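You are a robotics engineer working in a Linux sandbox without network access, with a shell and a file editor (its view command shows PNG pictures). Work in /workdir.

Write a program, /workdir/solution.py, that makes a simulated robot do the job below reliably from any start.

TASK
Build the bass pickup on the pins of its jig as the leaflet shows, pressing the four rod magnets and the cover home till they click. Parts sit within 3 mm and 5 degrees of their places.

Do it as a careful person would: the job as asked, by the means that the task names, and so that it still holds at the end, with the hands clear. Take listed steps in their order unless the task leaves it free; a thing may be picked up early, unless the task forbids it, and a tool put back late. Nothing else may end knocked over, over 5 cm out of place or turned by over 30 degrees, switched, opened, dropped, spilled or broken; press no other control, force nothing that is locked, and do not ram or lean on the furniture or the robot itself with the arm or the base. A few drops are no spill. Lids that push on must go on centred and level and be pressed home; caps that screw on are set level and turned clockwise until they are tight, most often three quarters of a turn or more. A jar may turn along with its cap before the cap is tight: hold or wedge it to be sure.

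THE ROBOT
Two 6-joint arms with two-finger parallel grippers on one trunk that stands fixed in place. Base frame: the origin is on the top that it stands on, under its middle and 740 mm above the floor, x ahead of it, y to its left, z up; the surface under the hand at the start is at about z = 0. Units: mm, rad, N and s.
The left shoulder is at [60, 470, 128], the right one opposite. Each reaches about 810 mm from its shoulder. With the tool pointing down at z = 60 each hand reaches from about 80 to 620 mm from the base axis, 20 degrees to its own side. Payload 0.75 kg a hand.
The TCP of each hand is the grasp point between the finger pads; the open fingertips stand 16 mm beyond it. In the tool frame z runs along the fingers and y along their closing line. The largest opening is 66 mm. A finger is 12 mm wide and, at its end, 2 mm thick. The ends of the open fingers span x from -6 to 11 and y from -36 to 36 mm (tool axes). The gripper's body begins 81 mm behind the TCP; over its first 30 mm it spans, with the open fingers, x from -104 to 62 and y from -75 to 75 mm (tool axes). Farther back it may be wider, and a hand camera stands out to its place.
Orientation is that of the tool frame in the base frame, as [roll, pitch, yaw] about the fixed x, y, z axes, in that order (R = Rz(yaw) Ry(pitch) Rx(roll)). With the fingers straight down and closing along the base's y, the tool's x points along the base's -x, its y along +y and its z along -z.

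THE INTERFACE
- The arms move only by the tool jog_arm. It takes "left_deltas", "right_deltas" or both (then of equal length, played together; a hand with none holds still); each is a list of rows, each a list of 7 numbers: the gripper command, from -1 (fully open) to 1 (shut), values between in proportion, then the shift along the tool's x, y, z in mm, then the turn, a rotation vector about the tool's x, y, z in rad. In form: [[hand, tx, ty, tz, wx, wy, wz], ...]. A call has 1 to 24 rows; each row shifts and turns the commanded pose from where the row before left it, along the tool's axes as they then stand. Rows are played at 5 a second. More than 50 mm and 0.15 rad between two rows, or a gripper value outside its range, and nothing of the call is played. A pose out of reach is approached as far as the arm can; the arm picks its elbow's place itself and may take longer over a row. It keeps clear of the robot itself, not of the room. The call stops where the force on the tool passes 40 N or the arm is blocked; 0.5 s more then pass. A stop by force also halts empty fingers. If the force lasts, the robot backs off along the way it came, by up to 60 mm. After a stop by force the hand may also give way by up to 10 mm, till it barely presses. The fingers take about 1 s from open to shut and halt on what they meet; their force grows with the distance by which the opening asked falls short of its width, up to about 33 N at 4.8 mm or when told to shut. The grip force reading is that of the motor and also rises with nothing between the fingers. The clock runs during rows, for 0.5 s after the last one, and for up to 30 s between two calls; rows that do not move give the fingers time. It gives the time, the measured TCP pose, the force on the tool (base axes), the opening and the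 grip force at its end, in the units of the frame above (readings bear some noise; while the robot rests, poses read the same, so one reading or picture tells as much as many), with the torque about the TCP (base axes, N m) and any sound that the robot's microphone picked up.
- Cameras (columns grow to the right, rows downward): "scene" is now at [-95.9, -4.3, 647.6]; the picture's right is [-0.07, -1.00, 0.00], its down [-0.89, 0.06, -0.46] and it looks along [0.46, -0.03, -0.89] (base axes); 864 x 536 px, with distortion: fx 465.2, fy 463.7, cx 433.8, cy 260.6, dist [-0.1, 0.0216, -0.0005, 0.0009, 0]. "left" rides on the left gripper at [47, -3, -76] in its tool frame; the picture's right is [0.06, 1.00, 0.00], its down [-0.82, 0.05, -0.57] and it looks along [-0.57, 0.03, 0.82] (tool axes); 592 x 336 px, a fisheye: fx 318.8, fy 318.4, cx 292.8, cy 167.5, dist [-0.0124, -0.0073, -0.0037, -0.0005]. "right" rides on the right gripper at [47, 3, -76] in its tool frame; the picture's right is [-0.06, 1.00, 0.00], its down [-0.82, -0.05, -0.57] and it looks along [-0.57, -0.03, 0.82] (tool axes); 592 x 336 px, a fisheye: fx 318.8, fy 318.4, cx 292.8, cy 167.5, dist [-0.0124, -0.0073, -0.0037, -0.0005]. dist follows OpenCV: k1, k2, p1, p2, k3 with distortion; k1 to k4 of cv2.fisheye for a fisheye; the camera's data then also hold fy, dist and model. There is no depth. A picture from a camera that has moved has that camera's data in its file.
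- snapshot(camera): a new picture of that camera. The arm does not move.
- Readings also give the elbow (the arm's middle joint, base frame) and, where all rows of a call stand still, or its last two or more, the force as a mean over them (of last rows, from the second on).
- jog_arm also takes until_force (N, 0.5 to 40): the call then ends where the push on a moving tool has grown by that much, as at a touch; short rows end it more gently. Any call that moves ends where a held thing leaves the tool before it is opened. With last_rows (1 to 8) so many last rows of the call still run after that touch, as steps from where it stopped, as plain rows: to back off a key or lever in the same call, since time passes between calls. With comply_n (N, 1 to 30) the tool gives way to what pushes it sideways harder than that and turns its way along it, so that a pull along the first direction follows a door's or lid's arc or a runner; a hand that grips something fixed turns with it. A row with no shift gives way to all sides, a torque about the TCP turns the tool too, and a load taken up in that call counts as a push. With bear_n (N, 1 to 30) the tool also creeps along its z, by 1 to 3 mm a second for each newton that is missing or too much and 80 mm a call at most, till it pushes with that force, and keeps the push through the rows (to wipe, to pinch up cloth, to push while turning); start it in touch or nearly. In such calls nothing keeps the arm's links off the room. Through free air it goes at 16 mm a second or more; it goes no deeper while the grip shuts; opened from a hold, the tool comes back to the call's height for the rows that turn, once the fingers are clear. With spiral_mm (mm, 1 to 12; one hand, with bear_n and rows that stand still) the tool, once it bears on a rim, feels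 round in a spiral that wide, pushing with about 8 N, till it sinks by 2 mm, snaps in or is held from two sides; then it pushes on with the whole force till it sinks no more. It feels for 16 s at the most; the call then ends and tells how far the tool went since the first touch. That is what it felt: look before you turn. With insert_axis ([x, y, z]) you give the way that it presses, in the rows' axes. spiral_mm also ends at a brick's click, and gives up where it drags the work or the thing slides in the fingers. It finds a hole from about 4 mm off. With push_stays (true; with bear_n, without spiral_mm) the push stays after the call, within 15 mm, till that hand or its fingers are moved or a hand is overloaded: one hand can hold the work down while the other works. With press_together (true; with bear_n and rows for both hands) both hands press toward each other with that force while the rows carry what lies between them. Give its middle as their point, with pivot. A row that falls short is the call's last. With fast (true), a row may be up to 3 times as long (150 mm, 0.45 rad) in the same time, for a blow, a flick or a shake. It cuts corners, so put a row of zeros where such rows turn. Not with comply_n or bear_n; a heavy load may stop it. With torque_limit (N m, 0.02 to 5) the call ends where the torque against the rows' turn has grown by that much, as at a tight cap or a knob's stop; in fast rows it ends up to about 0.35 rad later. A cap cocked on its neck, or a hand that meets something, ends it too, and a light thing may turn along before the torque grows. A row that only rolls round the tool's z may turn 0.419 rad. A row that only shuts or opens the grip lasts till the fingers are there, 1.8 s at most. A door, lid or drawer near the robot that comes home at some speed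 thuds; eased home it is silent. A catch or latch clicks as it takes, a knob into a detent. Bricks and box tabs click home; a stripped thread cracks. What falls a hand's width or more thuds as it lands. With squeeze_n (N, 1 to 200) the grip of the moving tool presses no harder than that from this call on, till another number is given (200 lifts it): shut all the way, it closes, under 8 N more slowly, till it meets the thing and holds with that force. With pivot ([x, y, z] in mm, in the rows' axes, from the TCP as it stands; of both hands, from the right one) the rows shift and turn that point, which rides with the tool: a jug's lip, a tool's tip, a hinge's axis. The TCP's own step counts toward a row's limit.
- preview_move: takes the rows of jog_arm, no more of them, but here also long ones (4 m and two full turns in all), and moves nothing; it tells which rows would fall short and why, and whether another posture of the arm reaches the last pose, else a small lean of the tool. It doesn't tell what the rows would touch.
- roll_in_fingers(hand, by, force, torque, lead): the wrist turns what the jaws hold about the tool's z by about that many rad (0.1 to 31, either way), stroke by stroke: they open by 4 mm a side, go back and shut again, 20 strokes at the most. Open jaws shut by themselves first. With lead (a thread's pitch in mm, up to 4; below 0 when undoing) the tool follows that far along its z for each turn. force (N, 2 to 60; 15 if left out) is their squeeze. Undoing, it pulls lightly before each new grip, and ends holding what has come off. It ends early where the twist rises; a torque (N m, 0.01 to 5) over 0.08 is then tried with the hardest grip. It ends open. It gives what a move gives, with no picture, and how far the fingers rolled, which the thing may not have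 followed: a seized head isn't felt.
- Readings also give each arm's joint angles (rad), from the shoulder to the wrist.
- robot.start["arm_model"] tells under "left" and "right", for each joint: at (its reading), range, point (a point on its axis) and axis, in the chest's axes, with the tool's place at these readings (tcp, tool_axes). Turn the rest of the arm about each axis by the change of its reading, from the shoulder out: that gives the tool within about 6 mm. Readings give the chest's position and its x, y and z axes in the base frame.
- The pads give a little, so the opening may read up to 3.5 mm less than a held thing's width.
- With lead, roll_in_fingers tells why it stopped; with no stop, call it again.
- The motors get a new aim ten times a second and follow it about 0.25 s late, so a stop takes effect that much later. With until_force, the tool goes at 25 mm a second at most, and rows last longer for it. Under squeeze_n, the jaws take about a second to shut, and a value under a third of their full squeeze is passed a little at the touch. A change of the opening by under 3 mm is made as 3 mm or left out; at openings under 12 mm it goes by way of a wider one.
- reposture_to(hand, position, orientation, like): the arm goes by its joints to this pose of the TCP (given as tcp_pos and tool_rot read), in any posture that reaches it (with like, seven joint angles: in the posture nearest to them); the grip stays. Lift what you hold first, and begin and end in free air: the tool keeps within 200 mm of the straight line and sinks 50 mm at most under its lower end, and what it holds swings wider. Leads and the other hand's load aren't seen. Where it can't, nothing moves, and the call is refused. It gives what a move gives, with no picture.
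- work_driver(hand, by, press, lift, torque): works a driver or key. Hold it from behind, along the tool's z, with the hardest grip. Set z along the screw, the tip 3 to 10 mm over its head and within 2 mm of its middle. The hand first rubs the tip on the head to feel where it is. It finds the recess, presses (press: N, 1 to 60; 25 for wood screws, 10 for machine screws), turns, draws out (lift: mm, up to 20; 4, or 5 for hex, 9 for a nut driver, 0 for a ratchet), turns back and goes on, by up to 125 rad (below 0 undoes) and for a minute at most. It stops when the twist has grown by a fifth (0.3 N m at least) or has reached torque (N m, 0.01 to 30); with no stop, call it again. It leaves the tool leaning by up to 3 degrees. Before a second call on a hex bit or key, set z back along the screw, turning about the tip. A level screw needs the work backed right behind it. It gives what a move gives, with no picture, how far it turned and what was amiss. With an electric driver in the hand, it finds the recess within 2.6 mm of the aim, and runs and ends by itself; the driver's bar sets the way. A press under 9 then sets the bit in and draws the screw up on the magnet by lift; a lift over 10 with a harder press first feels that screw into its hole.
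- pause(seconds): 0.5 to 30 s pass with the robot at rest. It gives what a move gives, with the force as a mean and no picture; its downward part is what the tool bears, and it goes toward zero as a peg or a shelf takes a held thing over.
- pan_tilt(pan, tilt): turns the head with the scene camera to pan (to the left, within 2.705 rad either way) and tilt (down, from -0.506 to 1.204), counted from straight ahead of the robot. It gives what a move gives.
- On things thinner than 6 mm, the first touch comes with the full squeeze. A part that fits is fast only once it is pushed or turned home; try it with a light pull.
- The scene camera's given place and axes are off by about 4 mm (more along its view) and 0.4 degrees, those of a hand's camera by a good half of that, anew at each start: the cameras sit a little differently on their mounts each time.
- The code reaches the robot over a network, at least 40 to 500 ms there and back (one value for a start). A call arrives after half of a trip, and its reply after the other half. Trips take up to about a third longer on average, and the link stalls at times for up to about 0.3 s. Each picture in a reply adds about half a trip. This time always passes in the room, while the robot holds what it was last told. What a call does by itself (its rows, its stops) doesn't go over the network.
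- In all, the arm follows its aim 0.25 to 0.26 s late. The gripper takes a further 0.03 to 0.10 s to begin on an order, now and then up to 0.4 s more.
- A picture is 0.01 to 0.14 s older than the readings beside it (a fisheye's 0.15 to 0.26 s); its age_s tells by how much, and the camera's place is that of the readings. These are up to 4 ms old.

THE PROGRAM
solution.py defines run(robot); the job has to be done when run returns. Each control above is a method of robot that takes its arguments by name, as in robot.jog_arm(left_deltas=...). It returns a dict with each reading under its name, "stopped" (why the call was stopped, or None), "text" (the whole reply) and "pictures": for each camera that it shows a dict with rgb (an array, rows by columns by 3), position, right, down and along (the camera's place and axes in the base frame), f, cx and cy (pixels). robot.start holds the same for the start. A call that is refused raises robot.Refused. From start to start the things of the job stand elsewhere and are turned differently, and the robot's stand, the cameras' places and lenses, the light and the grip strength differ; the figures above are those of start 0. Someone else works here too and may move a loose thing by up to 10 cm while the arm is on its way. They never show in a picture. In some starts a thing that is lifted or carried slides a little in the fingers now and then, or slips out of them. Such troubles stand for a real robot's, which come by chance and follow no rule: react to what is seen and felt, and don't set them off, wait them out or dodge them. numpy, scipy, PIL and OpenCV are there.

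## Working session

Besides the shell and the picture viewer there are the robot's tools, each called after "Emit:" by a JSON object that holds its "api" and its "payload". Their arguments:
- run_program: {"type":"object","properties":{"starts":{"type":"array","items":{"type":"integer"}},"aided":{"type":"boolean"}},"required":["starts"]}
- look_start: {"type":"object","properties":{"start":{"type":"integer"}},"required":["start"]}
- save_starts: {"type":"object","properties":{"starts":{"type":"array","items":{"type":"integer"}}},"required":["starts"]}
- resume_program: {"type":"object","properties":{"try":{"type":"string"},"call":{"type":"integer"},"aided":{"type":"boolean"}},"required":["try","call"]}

Start 0 reads:
time: 0.0
left_tcp_pos: [316.9, 158.9, 264.0]
left_tool_rot: [3.133, -0.007, -3.141]
left_ft_force: [-0.3, 0.4, -0.8]
left_wrist_torque: [0.0, -0.02, -0.05]
left_opening: 66.0
left_grip_force: 0.1
left_joint angles: [0.88, 0.171, 0.0, 1.23, 0.002, 1.751, 0.88]
left_elbow: [130.0, 385.1, 413.9]
right_tcp_pos: [270.8, -104.3, 280.6]
right_tool_rot: [-3.133, -0.005, 3.14]
right_ft_force: [-0.6, 0.3, 0.7]
right_wrist_torque: [-0.03, 0.02, 0.0]
right_opening: 66.0
right_grip_force: 0.0
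right_joint angles: [1.047, 0.26, 0.0, 1.049, 0.002, 1.845, 1.049]
right_elbow: [127.0, -352.9, 403.1]
chest position: [0.1, -0.2, 128.1]
chest axes: [[1.0, -0.0002, 0.0], [0.0002, 1.0, 0.0], [0.0, 0.0, 1.0]]
head pan, tilt: [-0.068, 1.091]
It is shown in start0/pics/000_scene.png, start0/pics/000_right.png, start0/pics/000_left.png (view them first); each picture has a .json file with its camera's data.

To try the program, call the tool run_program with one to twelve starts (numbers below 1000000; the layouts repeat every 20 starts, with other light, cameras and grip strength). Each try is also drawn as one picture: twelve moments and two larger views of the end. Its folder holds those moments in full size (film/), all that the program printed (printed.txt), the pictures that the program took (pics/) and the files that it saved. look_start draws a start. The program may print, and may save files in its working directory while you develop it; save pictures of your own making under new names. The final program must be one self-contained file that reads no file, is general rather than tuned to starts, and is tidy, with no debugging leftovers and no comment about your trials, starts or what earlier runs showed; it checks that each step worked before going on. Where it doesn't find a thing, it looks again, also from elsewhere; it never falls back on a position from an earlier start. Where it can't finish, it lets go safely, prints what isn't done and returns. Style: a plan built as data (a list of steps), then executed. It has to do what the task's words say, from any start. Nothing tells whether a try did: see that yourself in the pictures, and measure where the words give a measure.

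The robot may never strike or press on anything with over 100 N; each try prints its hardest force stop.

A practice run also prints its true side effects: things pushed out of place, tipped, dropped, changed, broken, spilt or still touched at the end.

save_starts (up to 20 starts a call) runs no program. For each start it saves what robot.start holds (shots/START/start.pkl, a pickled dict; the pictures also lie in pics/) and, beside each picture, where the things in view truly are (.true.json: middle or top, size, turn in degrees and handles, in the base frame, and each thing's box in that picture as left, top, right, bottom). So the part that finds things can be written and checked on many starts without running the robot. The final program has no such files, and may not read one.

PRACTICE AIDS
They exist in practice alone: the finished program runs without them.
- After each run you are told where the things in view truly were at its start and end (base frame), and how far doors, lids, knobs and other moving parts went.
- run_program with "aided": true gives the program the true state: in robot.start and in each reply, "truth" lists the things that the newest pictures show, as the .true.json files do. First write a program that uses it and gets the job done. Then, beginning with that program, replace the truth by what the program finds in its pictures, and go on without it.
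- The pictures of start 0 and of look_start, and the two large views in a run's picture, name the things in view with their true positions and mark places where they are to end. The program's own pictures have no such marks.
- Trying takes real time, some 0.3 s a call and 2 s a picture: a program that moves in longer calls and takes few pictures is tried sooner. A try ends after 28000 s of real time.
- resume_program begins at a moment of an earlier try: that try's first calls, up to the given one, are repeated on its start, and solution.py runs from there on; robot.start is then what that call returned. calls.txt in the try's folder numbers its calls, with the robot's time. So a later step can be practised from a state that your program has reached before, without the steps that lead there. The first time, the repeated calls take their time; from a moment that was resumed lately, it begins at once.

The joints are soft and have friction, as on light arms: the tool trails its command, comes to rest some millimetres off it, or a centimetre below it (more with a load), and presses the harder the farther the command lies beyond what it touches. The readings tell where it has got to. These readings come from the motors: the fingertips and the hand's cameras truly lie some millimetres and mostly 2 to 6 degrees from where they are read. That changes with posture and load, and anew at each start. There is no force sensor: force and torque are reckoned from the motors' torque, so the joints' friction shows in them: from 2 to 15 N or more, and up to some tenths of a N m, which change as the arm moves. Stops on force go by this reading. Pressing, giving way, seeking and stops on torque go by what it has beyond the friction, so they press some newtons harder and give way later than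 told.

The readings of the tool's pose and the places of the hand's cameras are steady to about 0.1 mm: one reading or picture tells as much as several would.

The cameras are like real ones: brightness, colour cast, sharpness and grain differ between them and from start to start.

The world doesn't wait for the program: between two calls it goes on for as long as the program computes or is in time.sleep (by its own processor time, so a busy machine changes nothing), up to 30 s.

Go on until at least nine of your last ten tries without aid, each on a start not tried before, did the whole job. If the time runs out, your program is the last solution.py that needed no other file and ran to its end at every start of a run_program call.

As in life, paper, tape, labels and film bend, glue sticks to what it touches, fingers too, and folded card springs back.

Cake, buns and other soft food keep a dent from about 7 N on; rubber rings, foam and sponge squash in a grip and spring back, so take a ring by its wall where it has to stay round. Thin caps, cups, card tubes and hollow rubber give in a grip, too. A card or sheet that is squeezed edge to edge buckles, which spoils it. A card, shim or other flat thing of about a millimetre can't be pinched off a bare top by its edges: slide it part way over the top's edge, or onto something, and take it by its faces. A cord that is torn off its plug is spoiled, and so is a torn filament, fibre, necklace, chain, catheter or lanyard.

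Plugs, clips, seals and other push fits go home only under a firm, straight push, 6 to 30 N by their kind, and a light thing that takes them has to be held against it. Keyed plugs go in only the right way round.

```bash
cd /workdir; ls -laR . | head -50; nproc; free -g; python3 -c "import numpy, scipy, cv2, PIL; print(numpy.__version__, scipy.__version__, cv2.__version__, PIL.__version__)"; python3 --version
```

```text
.:
total 16
drwxr-xr-x  4 agent agent 4096 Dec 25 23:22 .
drwxr-xr-x 22 root  root  4096 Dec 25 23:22 ..
drwxr-xr-x  2 agent agent 4096 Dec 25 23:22 pics
drwxr-xr-x  3 agent agent 4096 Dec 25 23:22 start0

./pics:
total 8
drwxr-xr-x 2 agent agent 4096 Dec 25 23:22 .
drwxr-xr-x 4 agent agent 4096 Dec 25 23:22 ..

./start0:
total 12
drwxr-xr-x 3 agent agent 4096 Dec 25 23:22 .
drwxr-xr-x 4 agent agent 4096 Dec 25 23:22 ..
drwxr-xr-x 2 agent agent 4096 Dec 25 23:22 pics

./start0/pics:
total 1160
drwxr-xr-x 2 agent agent   4096 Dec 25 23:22 .
drwxr-xr-x 3 agent agent   4096 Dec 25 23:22 ..
-rw-r--r-- 1 agent agent    272 Jan  1  1970 000_left.json
-rw-r--r-- 1 agent agent 270120 Jan  1  1970 000_left.png
-rw-r--r-- 1 agent agent    276 Jan  1  1970 000_right.json
-rw-r--r-- 1 agent agent 245102 Jan  1  1970 000_right.png
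-rw-r--r-- 1 agent agent    267 Jan  1  1970 000_scene.json
-rw-r--r-- 1 agent agent 648409 Jan  1  1970 000_scene.png
2
               total        used        free      shared  buff/cache   available
Mem:               3           0           3           0           0           3
Swap:              0           0           0
2.3.5 1.16.1 4.12.0 12.3.0
Python 3.13.15
```

View /workdir/start0/pics/000_scene.png

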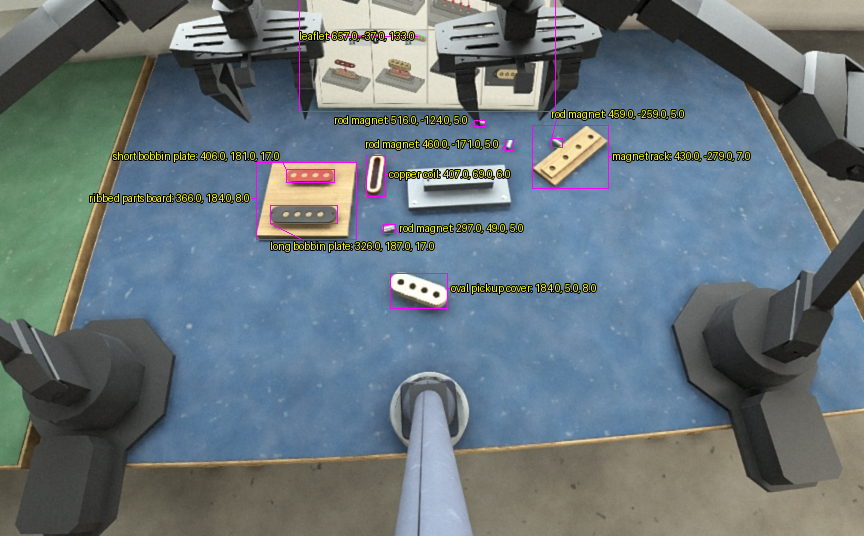

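View /workdir/start0/pics/000_right.png

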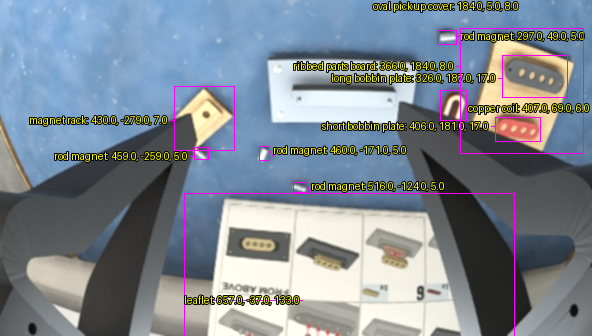

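View /workdir/start0/pics/000_left.png

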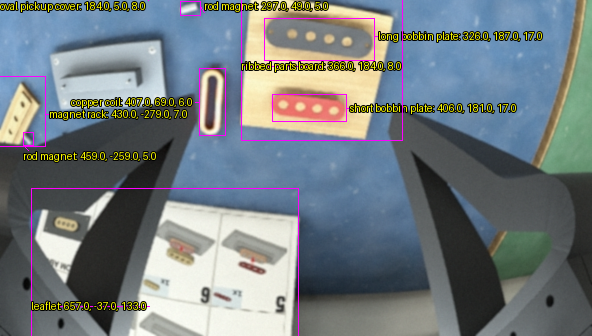

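Emit:
{"api": "save_starts", "payload": {"starts": [0,1,2,3,4,5,6,7,8,9,10,11,12,13,14,15,16,17,18,19]}}

```text
shots/0: start.pkl, pics/000_scene.true.json, pics/000_right.true.json, pics/000_left.true.json
shots/1: start.pkl, pics/000_scene.true.json, pics/000_right.true.json, pics/000_left.true.json
shots/2: start.pkl, pics/000_scene.true.json, pics/000_right.true.json, pics/000_left.true.json
shots/3: start.pkl, pics/000_scene.true.json, pics/000_right.true.json, pics/000_left.true.json
shots/4: start.pkl, pics/000_scene.true.json, pics/000_right.true.json, pics/000_left.true.json
shots/5: start.pkl, pics/000_scene.true.json, pics/000_right.true.json, pics/000_left.true.json
shots/6: start.pkl, pics/000_scene.true.json, pics/000_right.true.json, pics/000_left.true.json
shots/7: start.pkl, pics/000_scene.true.json, pics/000_right.true.json, pics/000_left.true.json
shots/8: start.pkl, pics/000_scene.true.json, pics/000_right.true.json, pics/000_left.true.json
shots/9: start.pkl, pics/000_scene.true.json, pics/000_right.true.json, pics/000_left.true.json
shots/10: start.pkl, pics/000_scene.true.json, pics/000_right.true.json, pics/000_left.true.json
shots/11: start.pkl, pics/000_scene.true.json, pics/000_right.true.json, pics/000_left.true.json
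shots/12: start.pkl, pics/000_scene.true.json, pics/000_right.true.json, pics/000_left.true.json
shots/13: start.pkl, pics/000_scene.true.json, pics/000_right.true.json, pics/000_left.true.json
shots/14: start.pkl, pics/000_scene.true.json, pics/000_right.true.json, pics/000_left.true.json
shots/15: start.pkl, pics/000_scene.true.json, pics/000_right.true.json, pics/000_left.true.json
shots/16: start.pkl, pics/000_scene.true.json, pics/000_right.true.json, pics/000_left.true.json
shots/17: start.pkl, pics/000_scene.true.json, pics/000_right.true.json, pics/000_left.true.json
shots/18: start.pkl, pics/000_scene.true.json, pics/000_right.true.json, pics/000_left.true.json
shots/19: start.pkl, pics/000_scene.true.json, pics/000_right.true.json, pics/000_left.true.json
```

```bash
cd /workdir; cat start0/pics/*.json; ls -R shots | head -40
```

```text
{"position": [270.1, 155.3, 340.8], "right": [-0.06, 0.9981, 0.0081], "down": [0.8211, 0.0448, 0.5691], "along": [0.5677, 0.0407, -0.8223], "f": 318.8, "cx": 292.8, "cy": 167.5, "fy": 318.4, "dist": [-0.0124, -0.0073, -0.0037, -0.0005], "model": "fisheye", "age_s": 0.255}{"position": [223.5, -100.1, 356.1], "right": [0.0607, 0.9981, -0.0101], "down": [0.8202, -0.0441, 0.5704], "along": [0.5688, -0.043, -0.8213], "f": 318.8, "cx": 292.8, "cy": 167.5, "fy": 318.4, "dist": [-0.0124, -0.0073, -0.0037, -0.0005], "model": "fisheye", "age_s": 0.235}{"position": [-95.9, -4.3, 647.6], "right": [-0.0681, -0.9977, 0.0], "down": [-0.8853, 0.0604, -0.461], "along": [0.46, -0.0314, -0.8874], "f": 465.2, "cx": 433.8, "cy": 260.6, "fy": 463.7, "dist": [-0.1, 0.0216, -0.0005, 0.0009, 0], "model": "radial", "age_s": 0.11}shots:
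0
1
10
11
12
13
14
15
16
17
18
19
2
3
4
5
6
7
8
9

shots/0:
pics
start.pkl

shots/0/pics:
000_left.json
000_left.png
000_left.true.json
000_right.json
000_right.png
000_right.true.json
000_scene.json
000_scene.png
000_scene.true.json

shots/1:
pics
start.pkl
```

```bash
cd /workdir; python3 -c "
import json,pickle
print(json.dumps(json.load(open('shots/0/pics/000_scene.true.json')),indent=None))
s=pickle.load(open('shots/0/start.pkl','rb'))
for k,v in s.items():
    if k=='pictures':
        for c,p in v.items(): print(c,{a:(b if a!='rgb' else b.shape) for a,b in p.items()})
    else: print(k,':',v)
"
```

```text
{"time_s": 0.0, "things": [{"name": "long bobbin plate", "centre": [326.0, 187.0, 17.0], "size": [112.0, 32.0, 2.0], "yaw": -94.0, "tilt": 0, "foot_top_z": [16.0, 18.0], "box": [270, 205, 337, 223]}, {"name": "copper coil", "centre": [407.0, 69.0, 6.0], "size": [82.0, 25.0, 11.0], "yaw": -7.0, "tilt": 0, "foot_top_z": [0.0, 11.0], "box": [366, 155, 385, 196]}, {"name": "short bobbin plate", "centre": [406.0, 181.0, 17.0], "size": [83.0, 26.0, 2.0], "yaw": -94.0, "tilt": 0, "foot_top_z": [16.0, 18.0], "box": [286, 169, 334, 182]}, {"name": "rod magnet", "centre": [297.0, 49.0, 5.0], "size": [10.0, 10.0, 19.0], "yaw": 12.0, "tilt": 90, "foot_top_z": [-1.0, 10.0], "box": [383, 224, 395, 233]}, {"name": "rod magnet", "centre": [460.0, -171.0, 5.0], "size": [10.0, 10.0, 19.0], "yaw": -114.0, "tilt": 90, "foot_top_z": [-1.0, 10.0], "box": [505, 139, 513, 150]}, {"name": "rod magnet", "centre": [459.0, -259.0, 5.0], "size": [10.0, 10.0, 19.0], "yaw": -48.0, "tilt": 90, "foot_top_z": [-2.0, 11.0], "box": [551, 138, 562, 147]}, {"name": "rod magnet", "centre": [516.0, -124.0, 5.0], "size": [10.0, 10.0, 19.0], "yaw": -24.0, "tilt": 90, "foot_top_z": [-1.0, 10.0], "box":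 [474, 120, 485, 126]}, {"name": "oval pickup cover", "centre": [184.0, 5.0, 8.0], "size": [89.0, 32.0, 15.0], "yaw": -115.0, "tilt": 0, "foot_top_z": [0.0, 15.0], "box": [390, 273, 447, 308]}, {"name": "ribbed parts board", "centre": [366.0, 184.0, 8.0], "size": [150.0, 150.0, 16.0], "yaw": -94.0, "tilt": 0, "foot_top_z": [0.0, 16.0], "box": [256, 162, 356, 239]}, {"name": "magnet rack", "centre": [430.0, -279.0, 7.0], "size": [150.0, 50.0, 13.0], "yaw": -51.0, "tilt": 0, "foot_top_z": [0.0, 13.0], "box": [532, 125, 608, 188]}, {"name": "leaflet", "centre": [657.0, -37.0, 133.0], "size": [420.0, 193.0, 265.0], "yaw": -95.0, "tilt": 0, "foot_top_z": [0.0, 265.0], "box": [299, -37, 555, 111]}]}
stopped : None
text : time: 0.0
left_tcp_pos: [316.9, 158.9, 264.0]
left_tool_rot: [3.133, -0.007, -3.141]
left_ft_force: [-0.3, 0.4, -0.8]
left_wrist_torque: [0.0, -0.02, -0.05]
left_opening: 66.0
left_grip_force: 0.1
left_joint angles: [0.88, 0.171, 0.0, 1.23, 0.002, 1.751, 0.88]
left_elbow: [130.0, 385.1, 413.9]
right_tcp_pos: [270.8, -104.3, 280.6]
right_tool_rot: [-3.133, -0.005, 3.14]
right_ft_force: [-0.6, 0.3, 0.7]
right_wrist_torque: [-0.03, 0.02, 0.0]
right_opening: 66.0
right_grip_force: 0.0
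right_joint angles: [1.047, 0.26, 0.0, 1.049, 0.002, 1.845, 1.049]
right_elbow: [127.0, -352.9, 403.1]
chest position: [0.1, -0.2, 128.1]
chest axes: [[1.0, -0.0002, 0.0], [0.0002, 1.0, 0.0], [0.0, 0.0, 1.0]]
head pan, tilt: [-0.068, 1.091]
time : 0.0
left_tcp_pos : [316.9, 158.9, 264.0]
left_tool_rot : [3.133, -0.007, -3.141]
left_ft_force : [-0.3, 0.4, -0.8]
left_wrist_torque : [0.0, -0.02, -0.05]
left_opening : 66.0
left_grip_force : 0.1
left_joint angles : [0.88, 0.171, 0.0, 1.23, 0.002, 1.751, 0.88]
left_elbow : [130.0, 385.1, 413.9]
right_tcp_pos : [270.8, -104.3, 280.6]
right_tool_rot : [-3.133, -0.005, 3.14]
right_ft_force : [-0.6, 0.3, 0.7]
right_wrist_torque : [-0.03, 0.02, 0.0]
right_opening : 66.0
right_grip_force : 0.0
right_joint angles : [1.047, 0.26, 0.0, 1.049, 0.002, 1.845, 1.049]
right_elbow : [127.0, -352.9, 403.1]
chest position : [0.1, -0.2, 128.1]
chest axes : [[1.0, -0.0002, 0.0], [0.0002, 1.0, 0.0], [0.0, 0.0, 1.0]]
head pan, tilt : [-0.068, 1.091]
scene {'position': array([-95.9,  -4.3, 647.6]), 'right': array([-0.0681, -0.9977,  0.    ]), 'down': array([-0.8853,  0.0604, -0.461 ]), 'along': array([ 0.46  , -0.0314, -0.8874]), 'f': 465.2, 'cx': 433.8, 'cy': 260.6, 'fy': 463.7, 'dist': array([-0.1   ,  0.0216, -0.0005,  0.0009,  0.    ]), 'model': 'radial', 'age_s': 0.11, 'rgb': (536, 864, 3)}
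right {'position': array([ 223.5, -100.1,  356.1]), 'right': array([ 0.0607,  0.9981, -0.0101]), 'down': array([ 0.8202, -0.0441,  0.5704]), 'along': array([ 0.5688, -0.043 , -0.8213]), 'f': 318.8, 'cx': 292.8, 'cy': 167.5, 'fy': 318.4, 'dist': array([-0.0124, -0.0073, -0.0037, -0.0005]), 'model': 'fisheye', 'age_s': 0.235, 'rgb': (336, 592, 3)}
left {'position': array([270.1, 155.3, 340.8]), 'right': array([-0.06  ,  0.9981,  0.0081]), 'down': array([0.8211, 0.0448, 0.5691]), 'along': array([ 0.5677,  0.0407, -0.8223]), 'f': 318.8, 'cx': 292.8, 'cy': 167.5, 'fy': 318.4, 'dist': array([-0.0124, -0.0073, -0.0037, -0.0005]), 'model': 'fisheye', 'age_s': 0.255, 'rgb': (336, 592, 3)}
arm_model : {'left': {'at': [0.88034, 0.17122, 0.0, 1.23116, 0.00087, 1.75091, 0.87912], 'range': [[-3.05433, 3.05433], [-1.81514, 1.22173], [0.0, 0.0], [0.03491, 3.10669], [-3.05433, 3.05433], [-1.8326, 2.19911], [-3.05433, 3.05433]], 'point': [[60.0, 470.0, -48.0], [60.0, 470.0, 0.0], [60.0, 470.0, 0.0], [129.9, 385.4, 285.5], [255.5, 233.4, 319.0], [318.3, 157.4, 335.8], [317.4, 158.3, 231.1]], 'axis': [[0.0, 0.0, -1.0], [0.7709, 0.6369, 0.0], [0.0, 0.0, 0.0], [0.7709, 0.6369, 0.0], [-0.6279, 0.76, -0.1677], [0.771, 0.6368, -0.0009], [0.0082, -0.0084, 0.9999]], 'slides': [False, False, False, False, False, False, False], 'tcp': [316.7, 159.1, 136.1], 'tool_axes': [[-1.0, 0.0006, 0.0074], [0.0006, 1.0, 0.0084], [-0.0074, 0.0084, -0.9999]]}, 'right': {'at': [1.04755, 0.26005, 0.0, 1.04877, 0.0014, 1.84411, 1.04894], 'range': [[-3.05433, 3.05433], [-1.81514, 1.22173], [0.0, 0.0], [0.03491, 3.10669], [-3.05433, 3.05433], [-1.8326, 2.19911], [-3.05433, 3.05433]], 'point': [[60.0, -470.0, -48.0], [60.0, -470.0, 0.0], [60.0, -470.0, 0.0], [127.3, -353.3, 274.6], [223.8, -186.0, 326.4], [272.1, -102.3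, 352.3], [271.4, -103.3, 247.6]], 'axis': [[0.0, 0.0, 1.0], [-0.8662, 0.4997, 0.0], [0.0, 0.0, 0.0], [-0.8662, 0.4997, 0.0], [0.4826, 0.8367, 0.259], [-0.8664, 0.4994, 0.0013], [-0.0068, -0.0093, -0.9999]], 'slides': [False, False, False, False, False, False, False], 'tcp': [270.8, -104.2, 152.6], 'tool_axes': [[-1.0, 0.0018, 0.006], [0.0017, 1.0, -0.0093], [-0.006, -0.0093, -0.9999]]}}
```

```bash
cd /workdir; mkdir -p v; python3 -c "
import cv2,numpy as np
ims=[cv2.imread(f'shots/{i}/pics/000_scene.png') for i in range(20)]
for k in range(5):
    a=ims[4*k:4*k+4]
    cv2.imwrite(f'v/m{k}.png',np.vstack([np.hstack(a[:2]),np.hstack(a[2:])]))
"
```

```text
(no output)
```

View /workdir/v/m0.png

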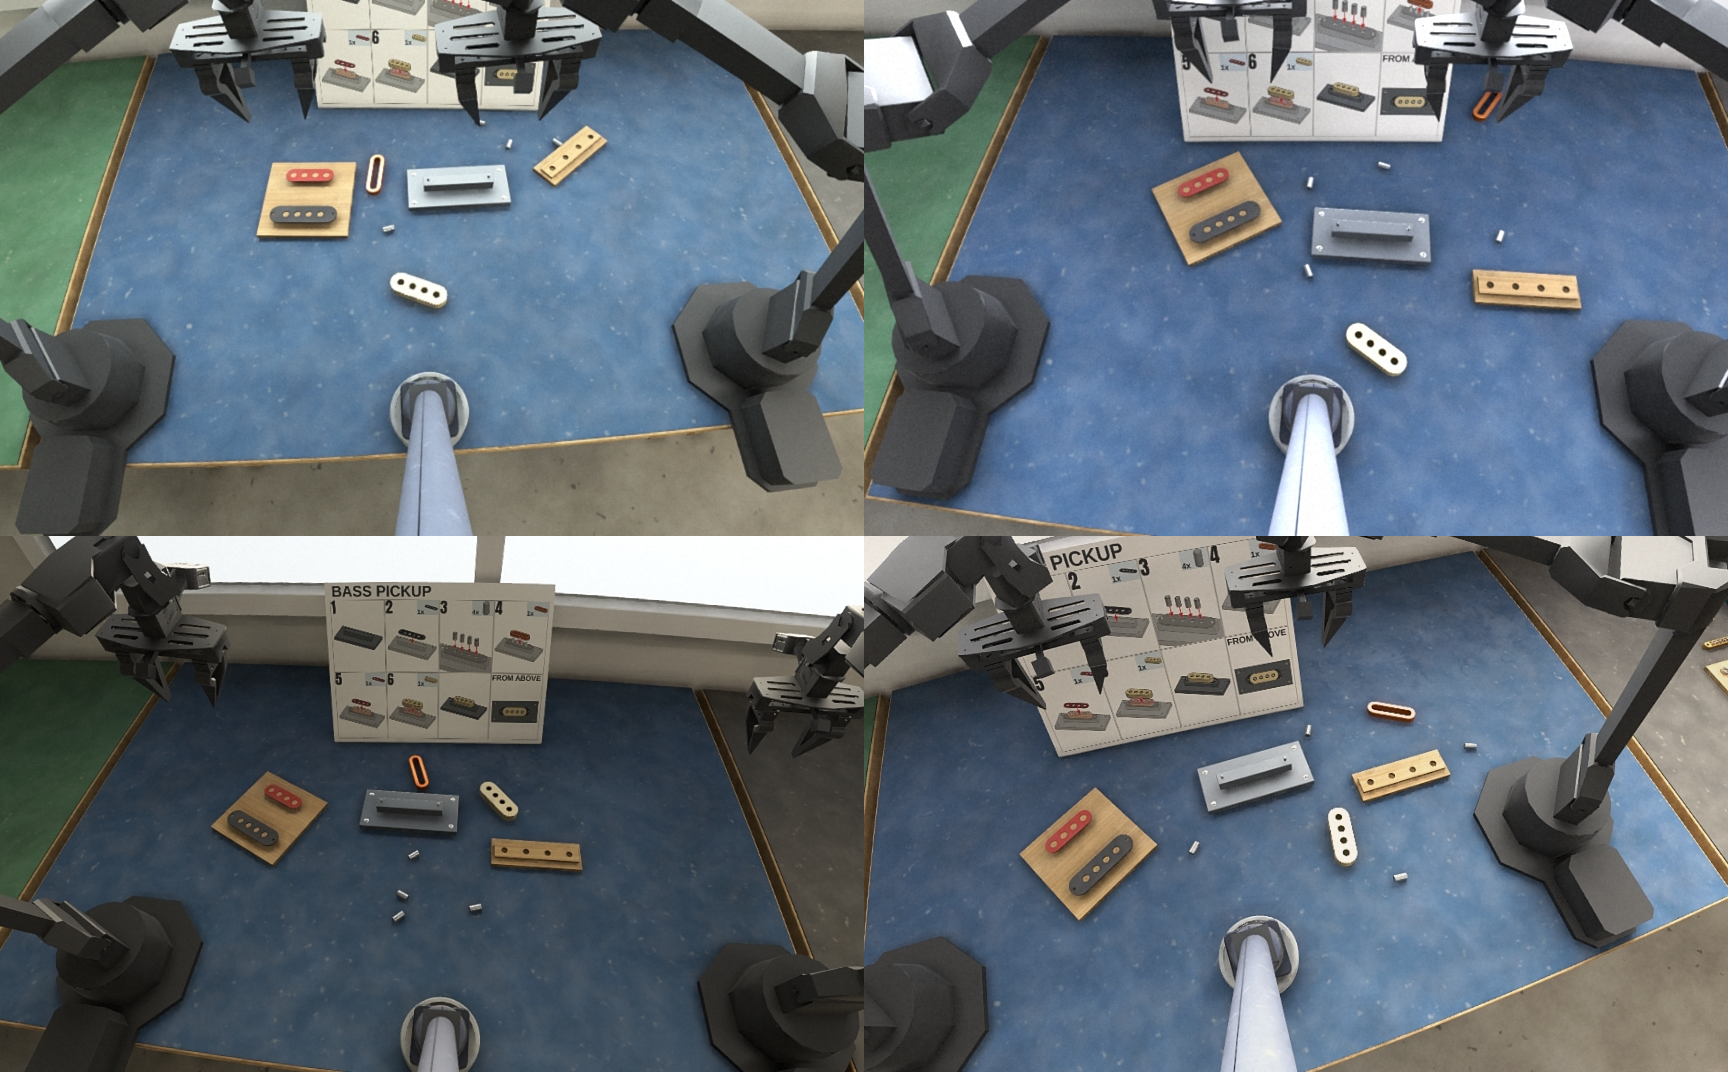

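View /workdir/v/m1.png

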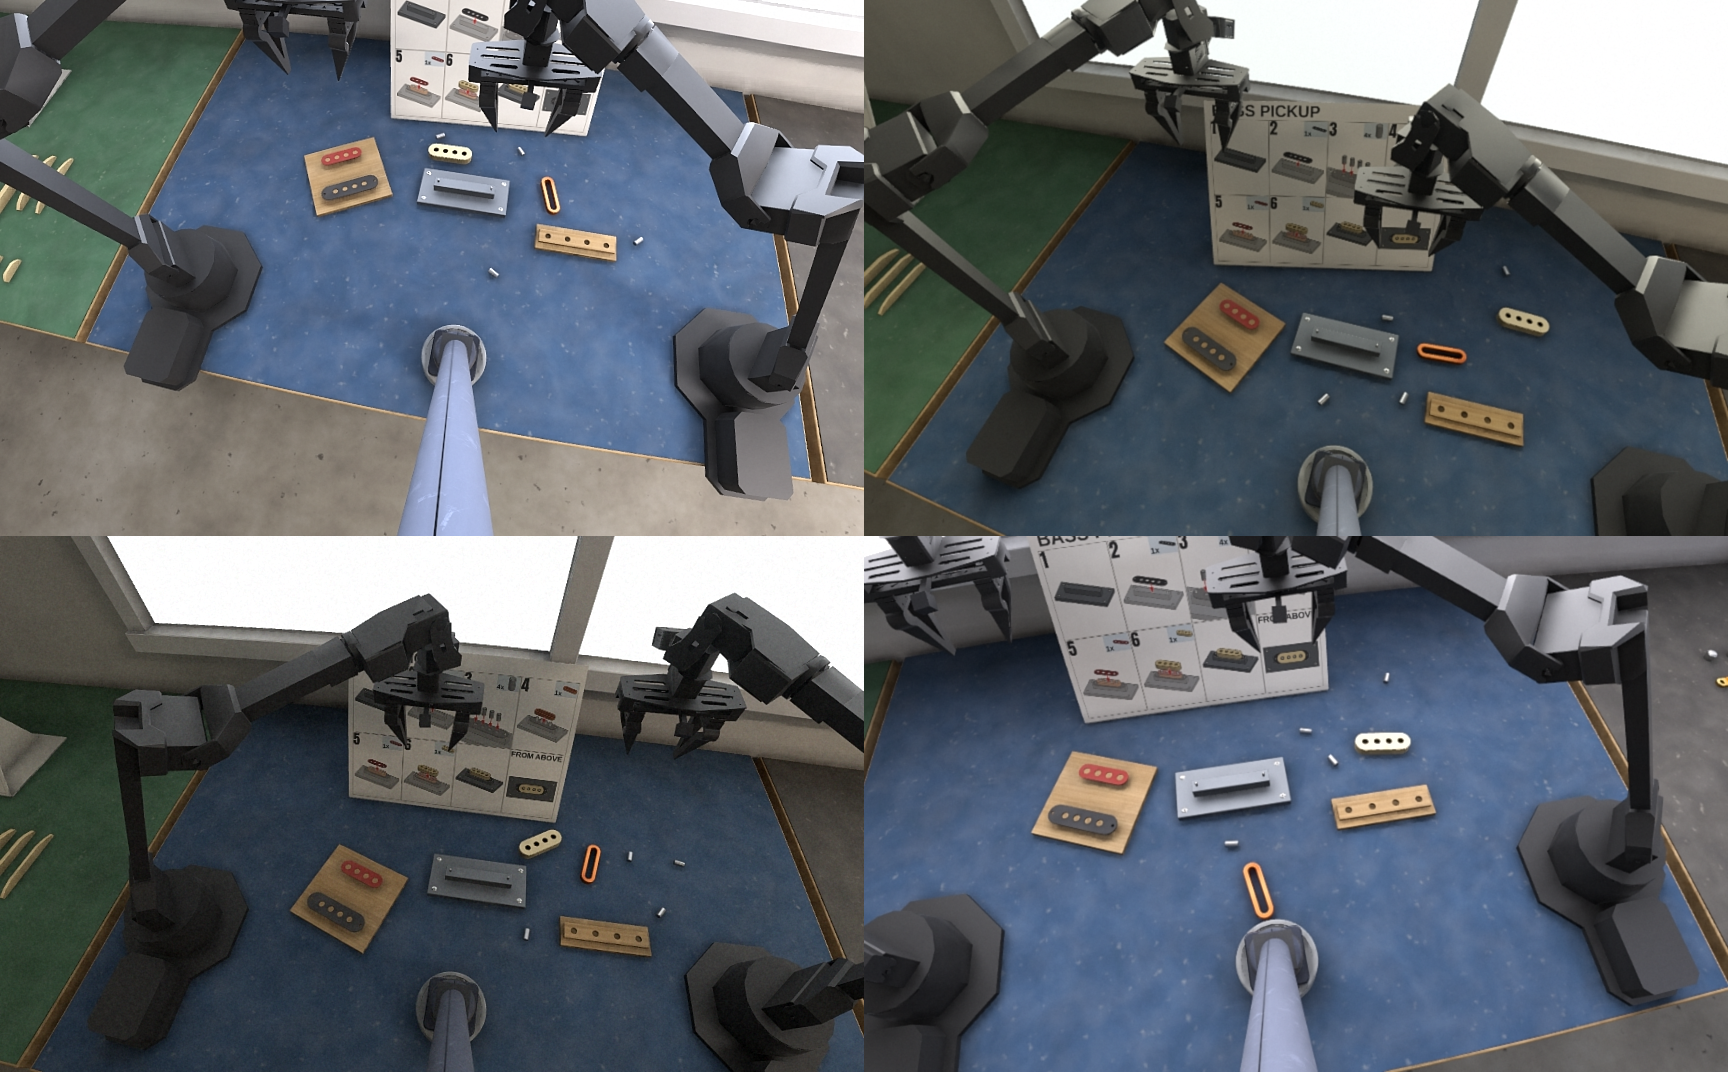

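View /workdir/v/m2.png

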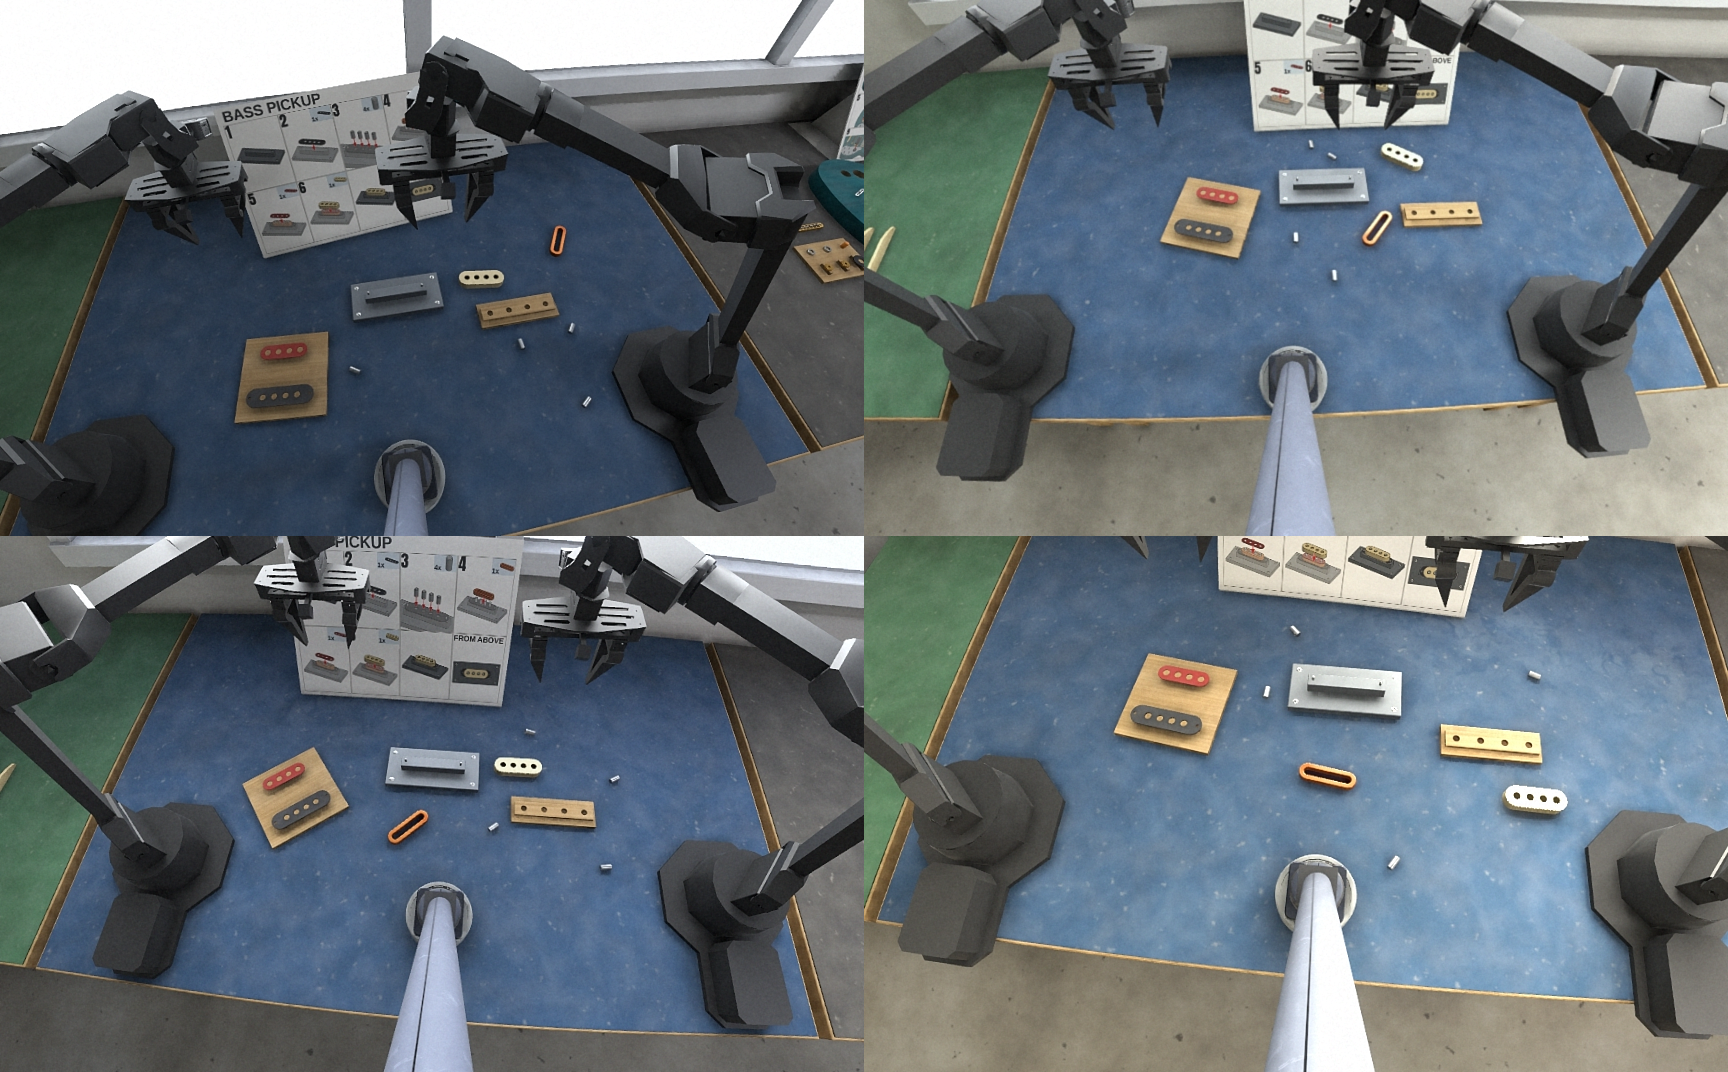

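```bash
cd /workdir; python3 -c "
import json,pickle
for i in range(20):
    t=json.load(open(f'shots/{i}/pics/000_scene.true.json'))['things']
    s=pickle.load(open(f'shots/{i}/start.pkl','rb'))
    print(i,'cam',s['pictures']['scene']['position'],s['text'].split('\n')[-1], 'L',s['left_tcp_pos'],'R',s['right_tcp_pos'])
    print('   ','; '.join(f\"{x['name'].split()[0 if x['name'][0] in 'ls' else -1]} {int(x['centre'][0])},{int(x['centre'][1])},{int(x['centre'][2])} y{int(x['yaw'])}\"+(f\" t{x['tilt']}\" if x['tilt'] not in (0,90) else '') for x in t))
sizes={}
for i in range(20):
    for x in json.load(open(f'shots/{i}/pics/000_scene.true.json'))['things']: sizes.setdefault(x['name'],set()).add(tuple(x['size']))
print(sizes)
"
```

```text
0 cam [-95.9  -4.3 647.6] head pan, tilt: [-0.068, 1.091] L [316.9, 158.9, 264.0] R [270.8, -104.3, 280.6]
    long 326,187,17 y-94; coil 407,69,6 y-7; short 406,181,17 y-94; magnet 297,49,5 y12; magnet 460,-171,5 y-114; magnet 459,-259,5 y-48; magnet 516,-124,5 y-24; cover 184,5,8 y-115; board 366,184,8 y-94; rack 430,-279,7 y-51; leaflet 657,-37,133 y-95
1 cam [-96.8   5.1 646.9] head pan, tilt: [0.08, 1.103] L [339.5, 101.9, 248.7] R [319.5, -152.3, 224.2]
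    long 273,143,17 y-57; coil 546,-268,6 y-32; short 340,187,17 y-57; magnet 357,25,5 y-97; magnet 283,-261,5 y67; magnet 206,17,5 y113; magnet 399,-90,5 y164; cover 98,-78,8 y55; board 307,165,8 y-57; leaflet 539,32,133 y-86; rack 200,-290,7 y-90
2 cam [-84.    6.1 657.5] head pan, tilt: [0.08, 0.923] L [341.0, 365.8, 285.0] R [395.9, -469.5, 204.5]
    long 306,349,17 y-116; coil 464,75,6 y-161; short 378,314,17 y-116; magnet 173,76,5 y43; magnet 197,-41,5 y16; magnet 209,74,5 y-26; magnet 283,64,5 y39; cover 406,-77,8 y40; board 342,332,8 y-116; rack 300,-140,7 y-90
3 cam [-99.1 -20.2 647.5] head pan, tilt: [-0.321, 1.093] L [331.9, 124.2, 223.3] R [318.6, -155.0, 224.2]
    long 195,182,17 y-59; coil 320,-325,6 y59; short 263,223,17 y-59; magnet 183,49,5 y47; magnet 327,-178,5 y63; magnet 215,-422,5 y156; magnet 47,-221,5 y-6; cover 131,-163,8 y-10; leaflet 492,14,133 y-95; board 229,203,8 y-59; rack 200,-290,7 y-90
4 cam [-102.2   10.5  642.8] head pan, tilt: [0.18, 1.169] L [272.0, 228.0, 318.4] R [288.1, -33.0, 243.2]
    long 286,248,17 y-62; coil 343,-136,6 y15; short 357,285,17 y-62; magnet 274,-308,5 y43; magnet 164,-46,5 y147; magnet 451,99,5 y33; magnet 440,-72,5 y-55; cover 406,71,8 y-90; rack 250,-190,7 y-90; board 322,266,8 y-62; leaflet 593,9,133 y-86
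5 cam [-88.3  20.2 658.6] head pan, tilt: [0.274, 0.932] L [342.8, 286.7, 293.0] R [289.5, -19.1, 222.6]
    long 149,248,17 y-109; coil 246,-130,6 y-86; short 224,221,17 y-109; magnet 121,44,5 y-122; magnet 291,-31,5 y-177; magnet 454,-242,5 y112; magnet 155,-79,5 y73; cover 345,-268,8 y86; leaflet 462,128,133 y-77; rack 150,-190,7 y-90; board 186,234,8 y-109
6 cam [-86.8  11.4 658.2] head pan, tilt: [0.154, 0.939] L [343.4, 87.7, 223.0] R [341.4, -241.6, 263.2]
    long 120,211,17 y-109; coil 284,-224,6 y166; short 196,185,17 y-109; magnet 136,-109,5 y83; magnet 311,-301,5 y77; magnet 310,-395,5 y-12; magnet 205,-343,5 y-128; cover 312,-130,8 y123; leaflet 463,50,133 y-90; board 158,198,8 y-109; rack 150,-240,7 y-90
7 cam [-95.8 -10.7 648.3] head pan, tilt: [-0.166, 1.08] L [365.1, 284.1, 276.9] R [346.8, -68.9, 223.0]
    long 249,256,17 y-112; coil 103,12,6 y9; short 323,226,17 y-112; magnet 357,-100,5 y-18; magnet 447,-261,5 y-115; magnet 293,-132,5 y-65; magnet 179,41,5 y173; cover 310,-217,8 y-98; leaflet 536,55,133 y-90; board 286,241,8 y-112; rack 200,-190,7 y-90
8 cam [-87.2 -13.5 658.2] head pan, tilt: [-0.183, 0.939] L [347.8, 233.3, 224.2] R [275.8, -90.5, 269.9]
    long 157,194,17 y-93; coil 397,-377,6 y-30; short 237,189,17 y-93; magnet 183,-226,5 y-86; magnet 186,69,5 y148; magnet 61,-303,5 y-145; magnet 195,-327,5 y-127; cover 330,-190,8 y-98; board 197,191,8 y-93; rack 250,-240,7 y-90; leaflet 587,49,133 y-82
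9 cam [-98.1  -2.5 645.5] head pan, tilt: [-0.038, 1.124] L [351.7, 227.1, 224.1] R [333.8, -117.7, 223.7]
    long 274,154,17 y-105; coil 273,-164,6 y142; short 352,133,17 y-105; magnet 480,-53,5 y-84; magnet 259,-13,5 y-91; magnet 446,-94,5 y138; magnet 181,-77,5 y-89; cover 439,-235,8 y-122; board 313,143,8 y-105; rack 300,-290,7 y-90; leaflet 625,-143,133 y-89
10 cam [-97.2   4.9 646.5] head pan, tilt: [0.077, 1.11] L [367.7, 200.1, 224.1] R [319.4, -152.1, 224.8]
    long 165,255,17 y-53; coil 151,64,6 y-46; short 229,303,17 y-53; magnet 371,-154,5 y-16; magnet 104,-276,5 y-172; magnet 163,-84,5 y40; magnet 277,-311,5 y29; cover 286,-128,8 y91; leaflet 529,111,133 y-91; rack 200,-190,7 y-90; board 197,279,8 y-53
11 cam [-103.8    5.3  641. ] head pan, tilt: [0.093, 1.201] L [363.1, 208.2, 224.2] R [318.8, -154.2, 224.3]
    long 240,242,17 y-98; coil 174,-3,6 y81; short 319,230,17 y-98; magnet 429,68,5 y132; magnet 58,-100,5 y-123; magnet 307,100,5 y85; magnet 382,-319,5 y-22; cover 166,-298,8 y89; board 279,236,8 y-98; rack 250,-240,7 y-90; leaflet 595,-6,133 y-93
12 cam [-92.6  18.9 653.4] head pan, tilt: [0.274, 1.004] L [358.2, 216.8, 224.4] R [345.1, -79.8, 223.3]
    long 131,275,17 y-75; coil 140,20,6 y6; short 208,296,17 y-75; magnet 263,-108,5 y130; magnet 158,-281,5 y-72; magnet 60,-151,5 y-172; magnet 277,-163,5 y-21; cover 332,-78,8 y51; leaflet 515,-15,133 y-83; rack 239,-224,7 y-96; board 170,285,8 y-75
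13 cam [-88.2 -18.6 658.2] head pan, tilt: [-0.253, 0.937] L [311.5, 169.2, 252.3] R [336.8, -109.6, 223.2]
    long 245,147,17 y-51; coil 225,-92,6 y161; short 307,197,17 y-51; magnet 450,-84,5 y-12; magnet 311,-51,5 y-79; magnet 386,-249,5 y107; magnet 223,-163,5 y116; cover 490,-443,8 y133; board 276,172,8 y-51; rack 300,-290,7 y-90; leaflet 598,-82,133 y-86
14 cam [-98.   -0.7 645.6] head pan, tilt: [-0.012, 1.122] L [355.1, 221.5, 224.6] R [277.7, -83.5, 264.8]
    long 182,223,17 y-98; coil 65,-196,6 y112; short 262,212,17 y-98; magnet 201,-357,5 y115; magnet 381,-175,5 y-9; magnet 244,-127,5 y-151; magnet 177,-153,5 y-47; cover 435,-226,8 y81; board 222,217,8 y-98; rack 250,-240,7 y-90; leaflet 592,63,133 y-90
15 cam [-96.7  -4.  646.8] head pan, tilt: [-0.065, 1.103] L [324.0, 143.1, 224.1] R [334.3, -116.4, 223.9]
    long 139,235,17 y-117; coil 195,28,6 y-80; short 210,199,17 y-117; magnet 50,-285,5 y67; magnet 133,-18,5 y-120; magnet 123,-138,5 y-92; magnet 363,-301,5 y-170; cover 361,-407,8 y72; leaflet 510,37,133 y-102; board 175,217,8 y-117; rack 200,-240,7 y-90
16 cam [-90.5 -22.2 656.8] head pan, tilt: [-0.311, 0.956] L [338.2, 106.0, 247.2] R [313.8, -162.6, 246.5]
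    long 283,166,17 y-89; coil 434,-21,6 y82; short 363,168,17 y-89; magnet 206,10,5 y-81; magnet 62,-282,5 y-157; magnet 157,-93,5 y-96; magnet 147,-42,5 y-3; cover 442,-341,8 y166; board 323,167,8 y-89; rack 250,-240,7 y-90; leaflet 606,47,133 y-85
17 cam [-89.3  -4.3 654.3] head pan, tilt: [-0.059, 0.993] L [323.6, 144.5, 250.8] R [326.1, -139.5, 253.2]
    long 206,162,17 y-99; coil 490,-34,6 y-74; short 285,150,17 y-99; magnet 297,-39,5 y-153; magnet 255,-174,13 y-53; magnet 466,-145,5 y36; magnet 387,-92,5 y89; cover 252,-339,8 y38; rack 270,-151,7 y-60; board 246,156,8 y-99; leaflet 642,106,133 y-88
18 cam [-88.1  -2.8 655.6] head pan, tilt: [-0.038, 0.974] L [314.0, 164.9, 284.0] R [336.1, -111.5, 223.4]
    long 231,178,17 y-77; coil 392,-301,6 y19; short 309,195,17 y-77; magnet 167,-288,5 y17; magnet 379,-204,5 y147; magnet 442,-249,5 y-87; magnet 210,-76,5 y118; cover 254,-360,8 y-4; rack 250,-240,7 y-90; board 270,186,8 y-77; leaflet 592,-9,133 y-89
19 cam [-101.2  -19.6  645.5] head pan, tilt: [-0.321, 1.124] L [290.0, 8.9, 221.9] R [409.8, -354.1, 224.7]
    long 155,149,17 y-113; coil 201,-137,6 y30; short 229,119,17 y-113; magnet 329,-257,5 y50; magnet 188,-326,5 y-76; magnet 454,-224,5 y148; magnet 399,-255,5 y-41; cover 399,-151,8 y-103; board 192,134,8 y-113; rack 250,-290,7 y-90; leaflet 604,-115,133 y-94
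{'long bobbin plate': {(112.0, 32.0, 2.0)}, 'copper coil': {(82.0, 25.0, 11.0)}, 'short bobbin plate': {(83.0, 26.0, 2.0)}, 'rod magnet': {(10.0, 10.0, 19.0)}, 'oval pickup cover': {(89.0, 32.0, 15.0)}, 'ribbed parts board': {(150.0, 150.0, 16.0)}, 'magnet rack': {(150.0, 50.0, 13.0)}, 'leaflet': {(420.0, 193.0, 265.0)}}
```

```bash
cd /workdir; python3 -c "
import cv2,numpy as np
a=cv2.imread('shots/2/pics/000_scene.png')[40:215,315:565]
a=cv2.resize(a,None,fx=6,fy=6,interpolation=cv2.INTER_CUBIC)
cv2.imwrite('v/leaf.png',np.clip(a*1.5,0,255).astype(np.uint8))
"
```

```text
(no output)
```

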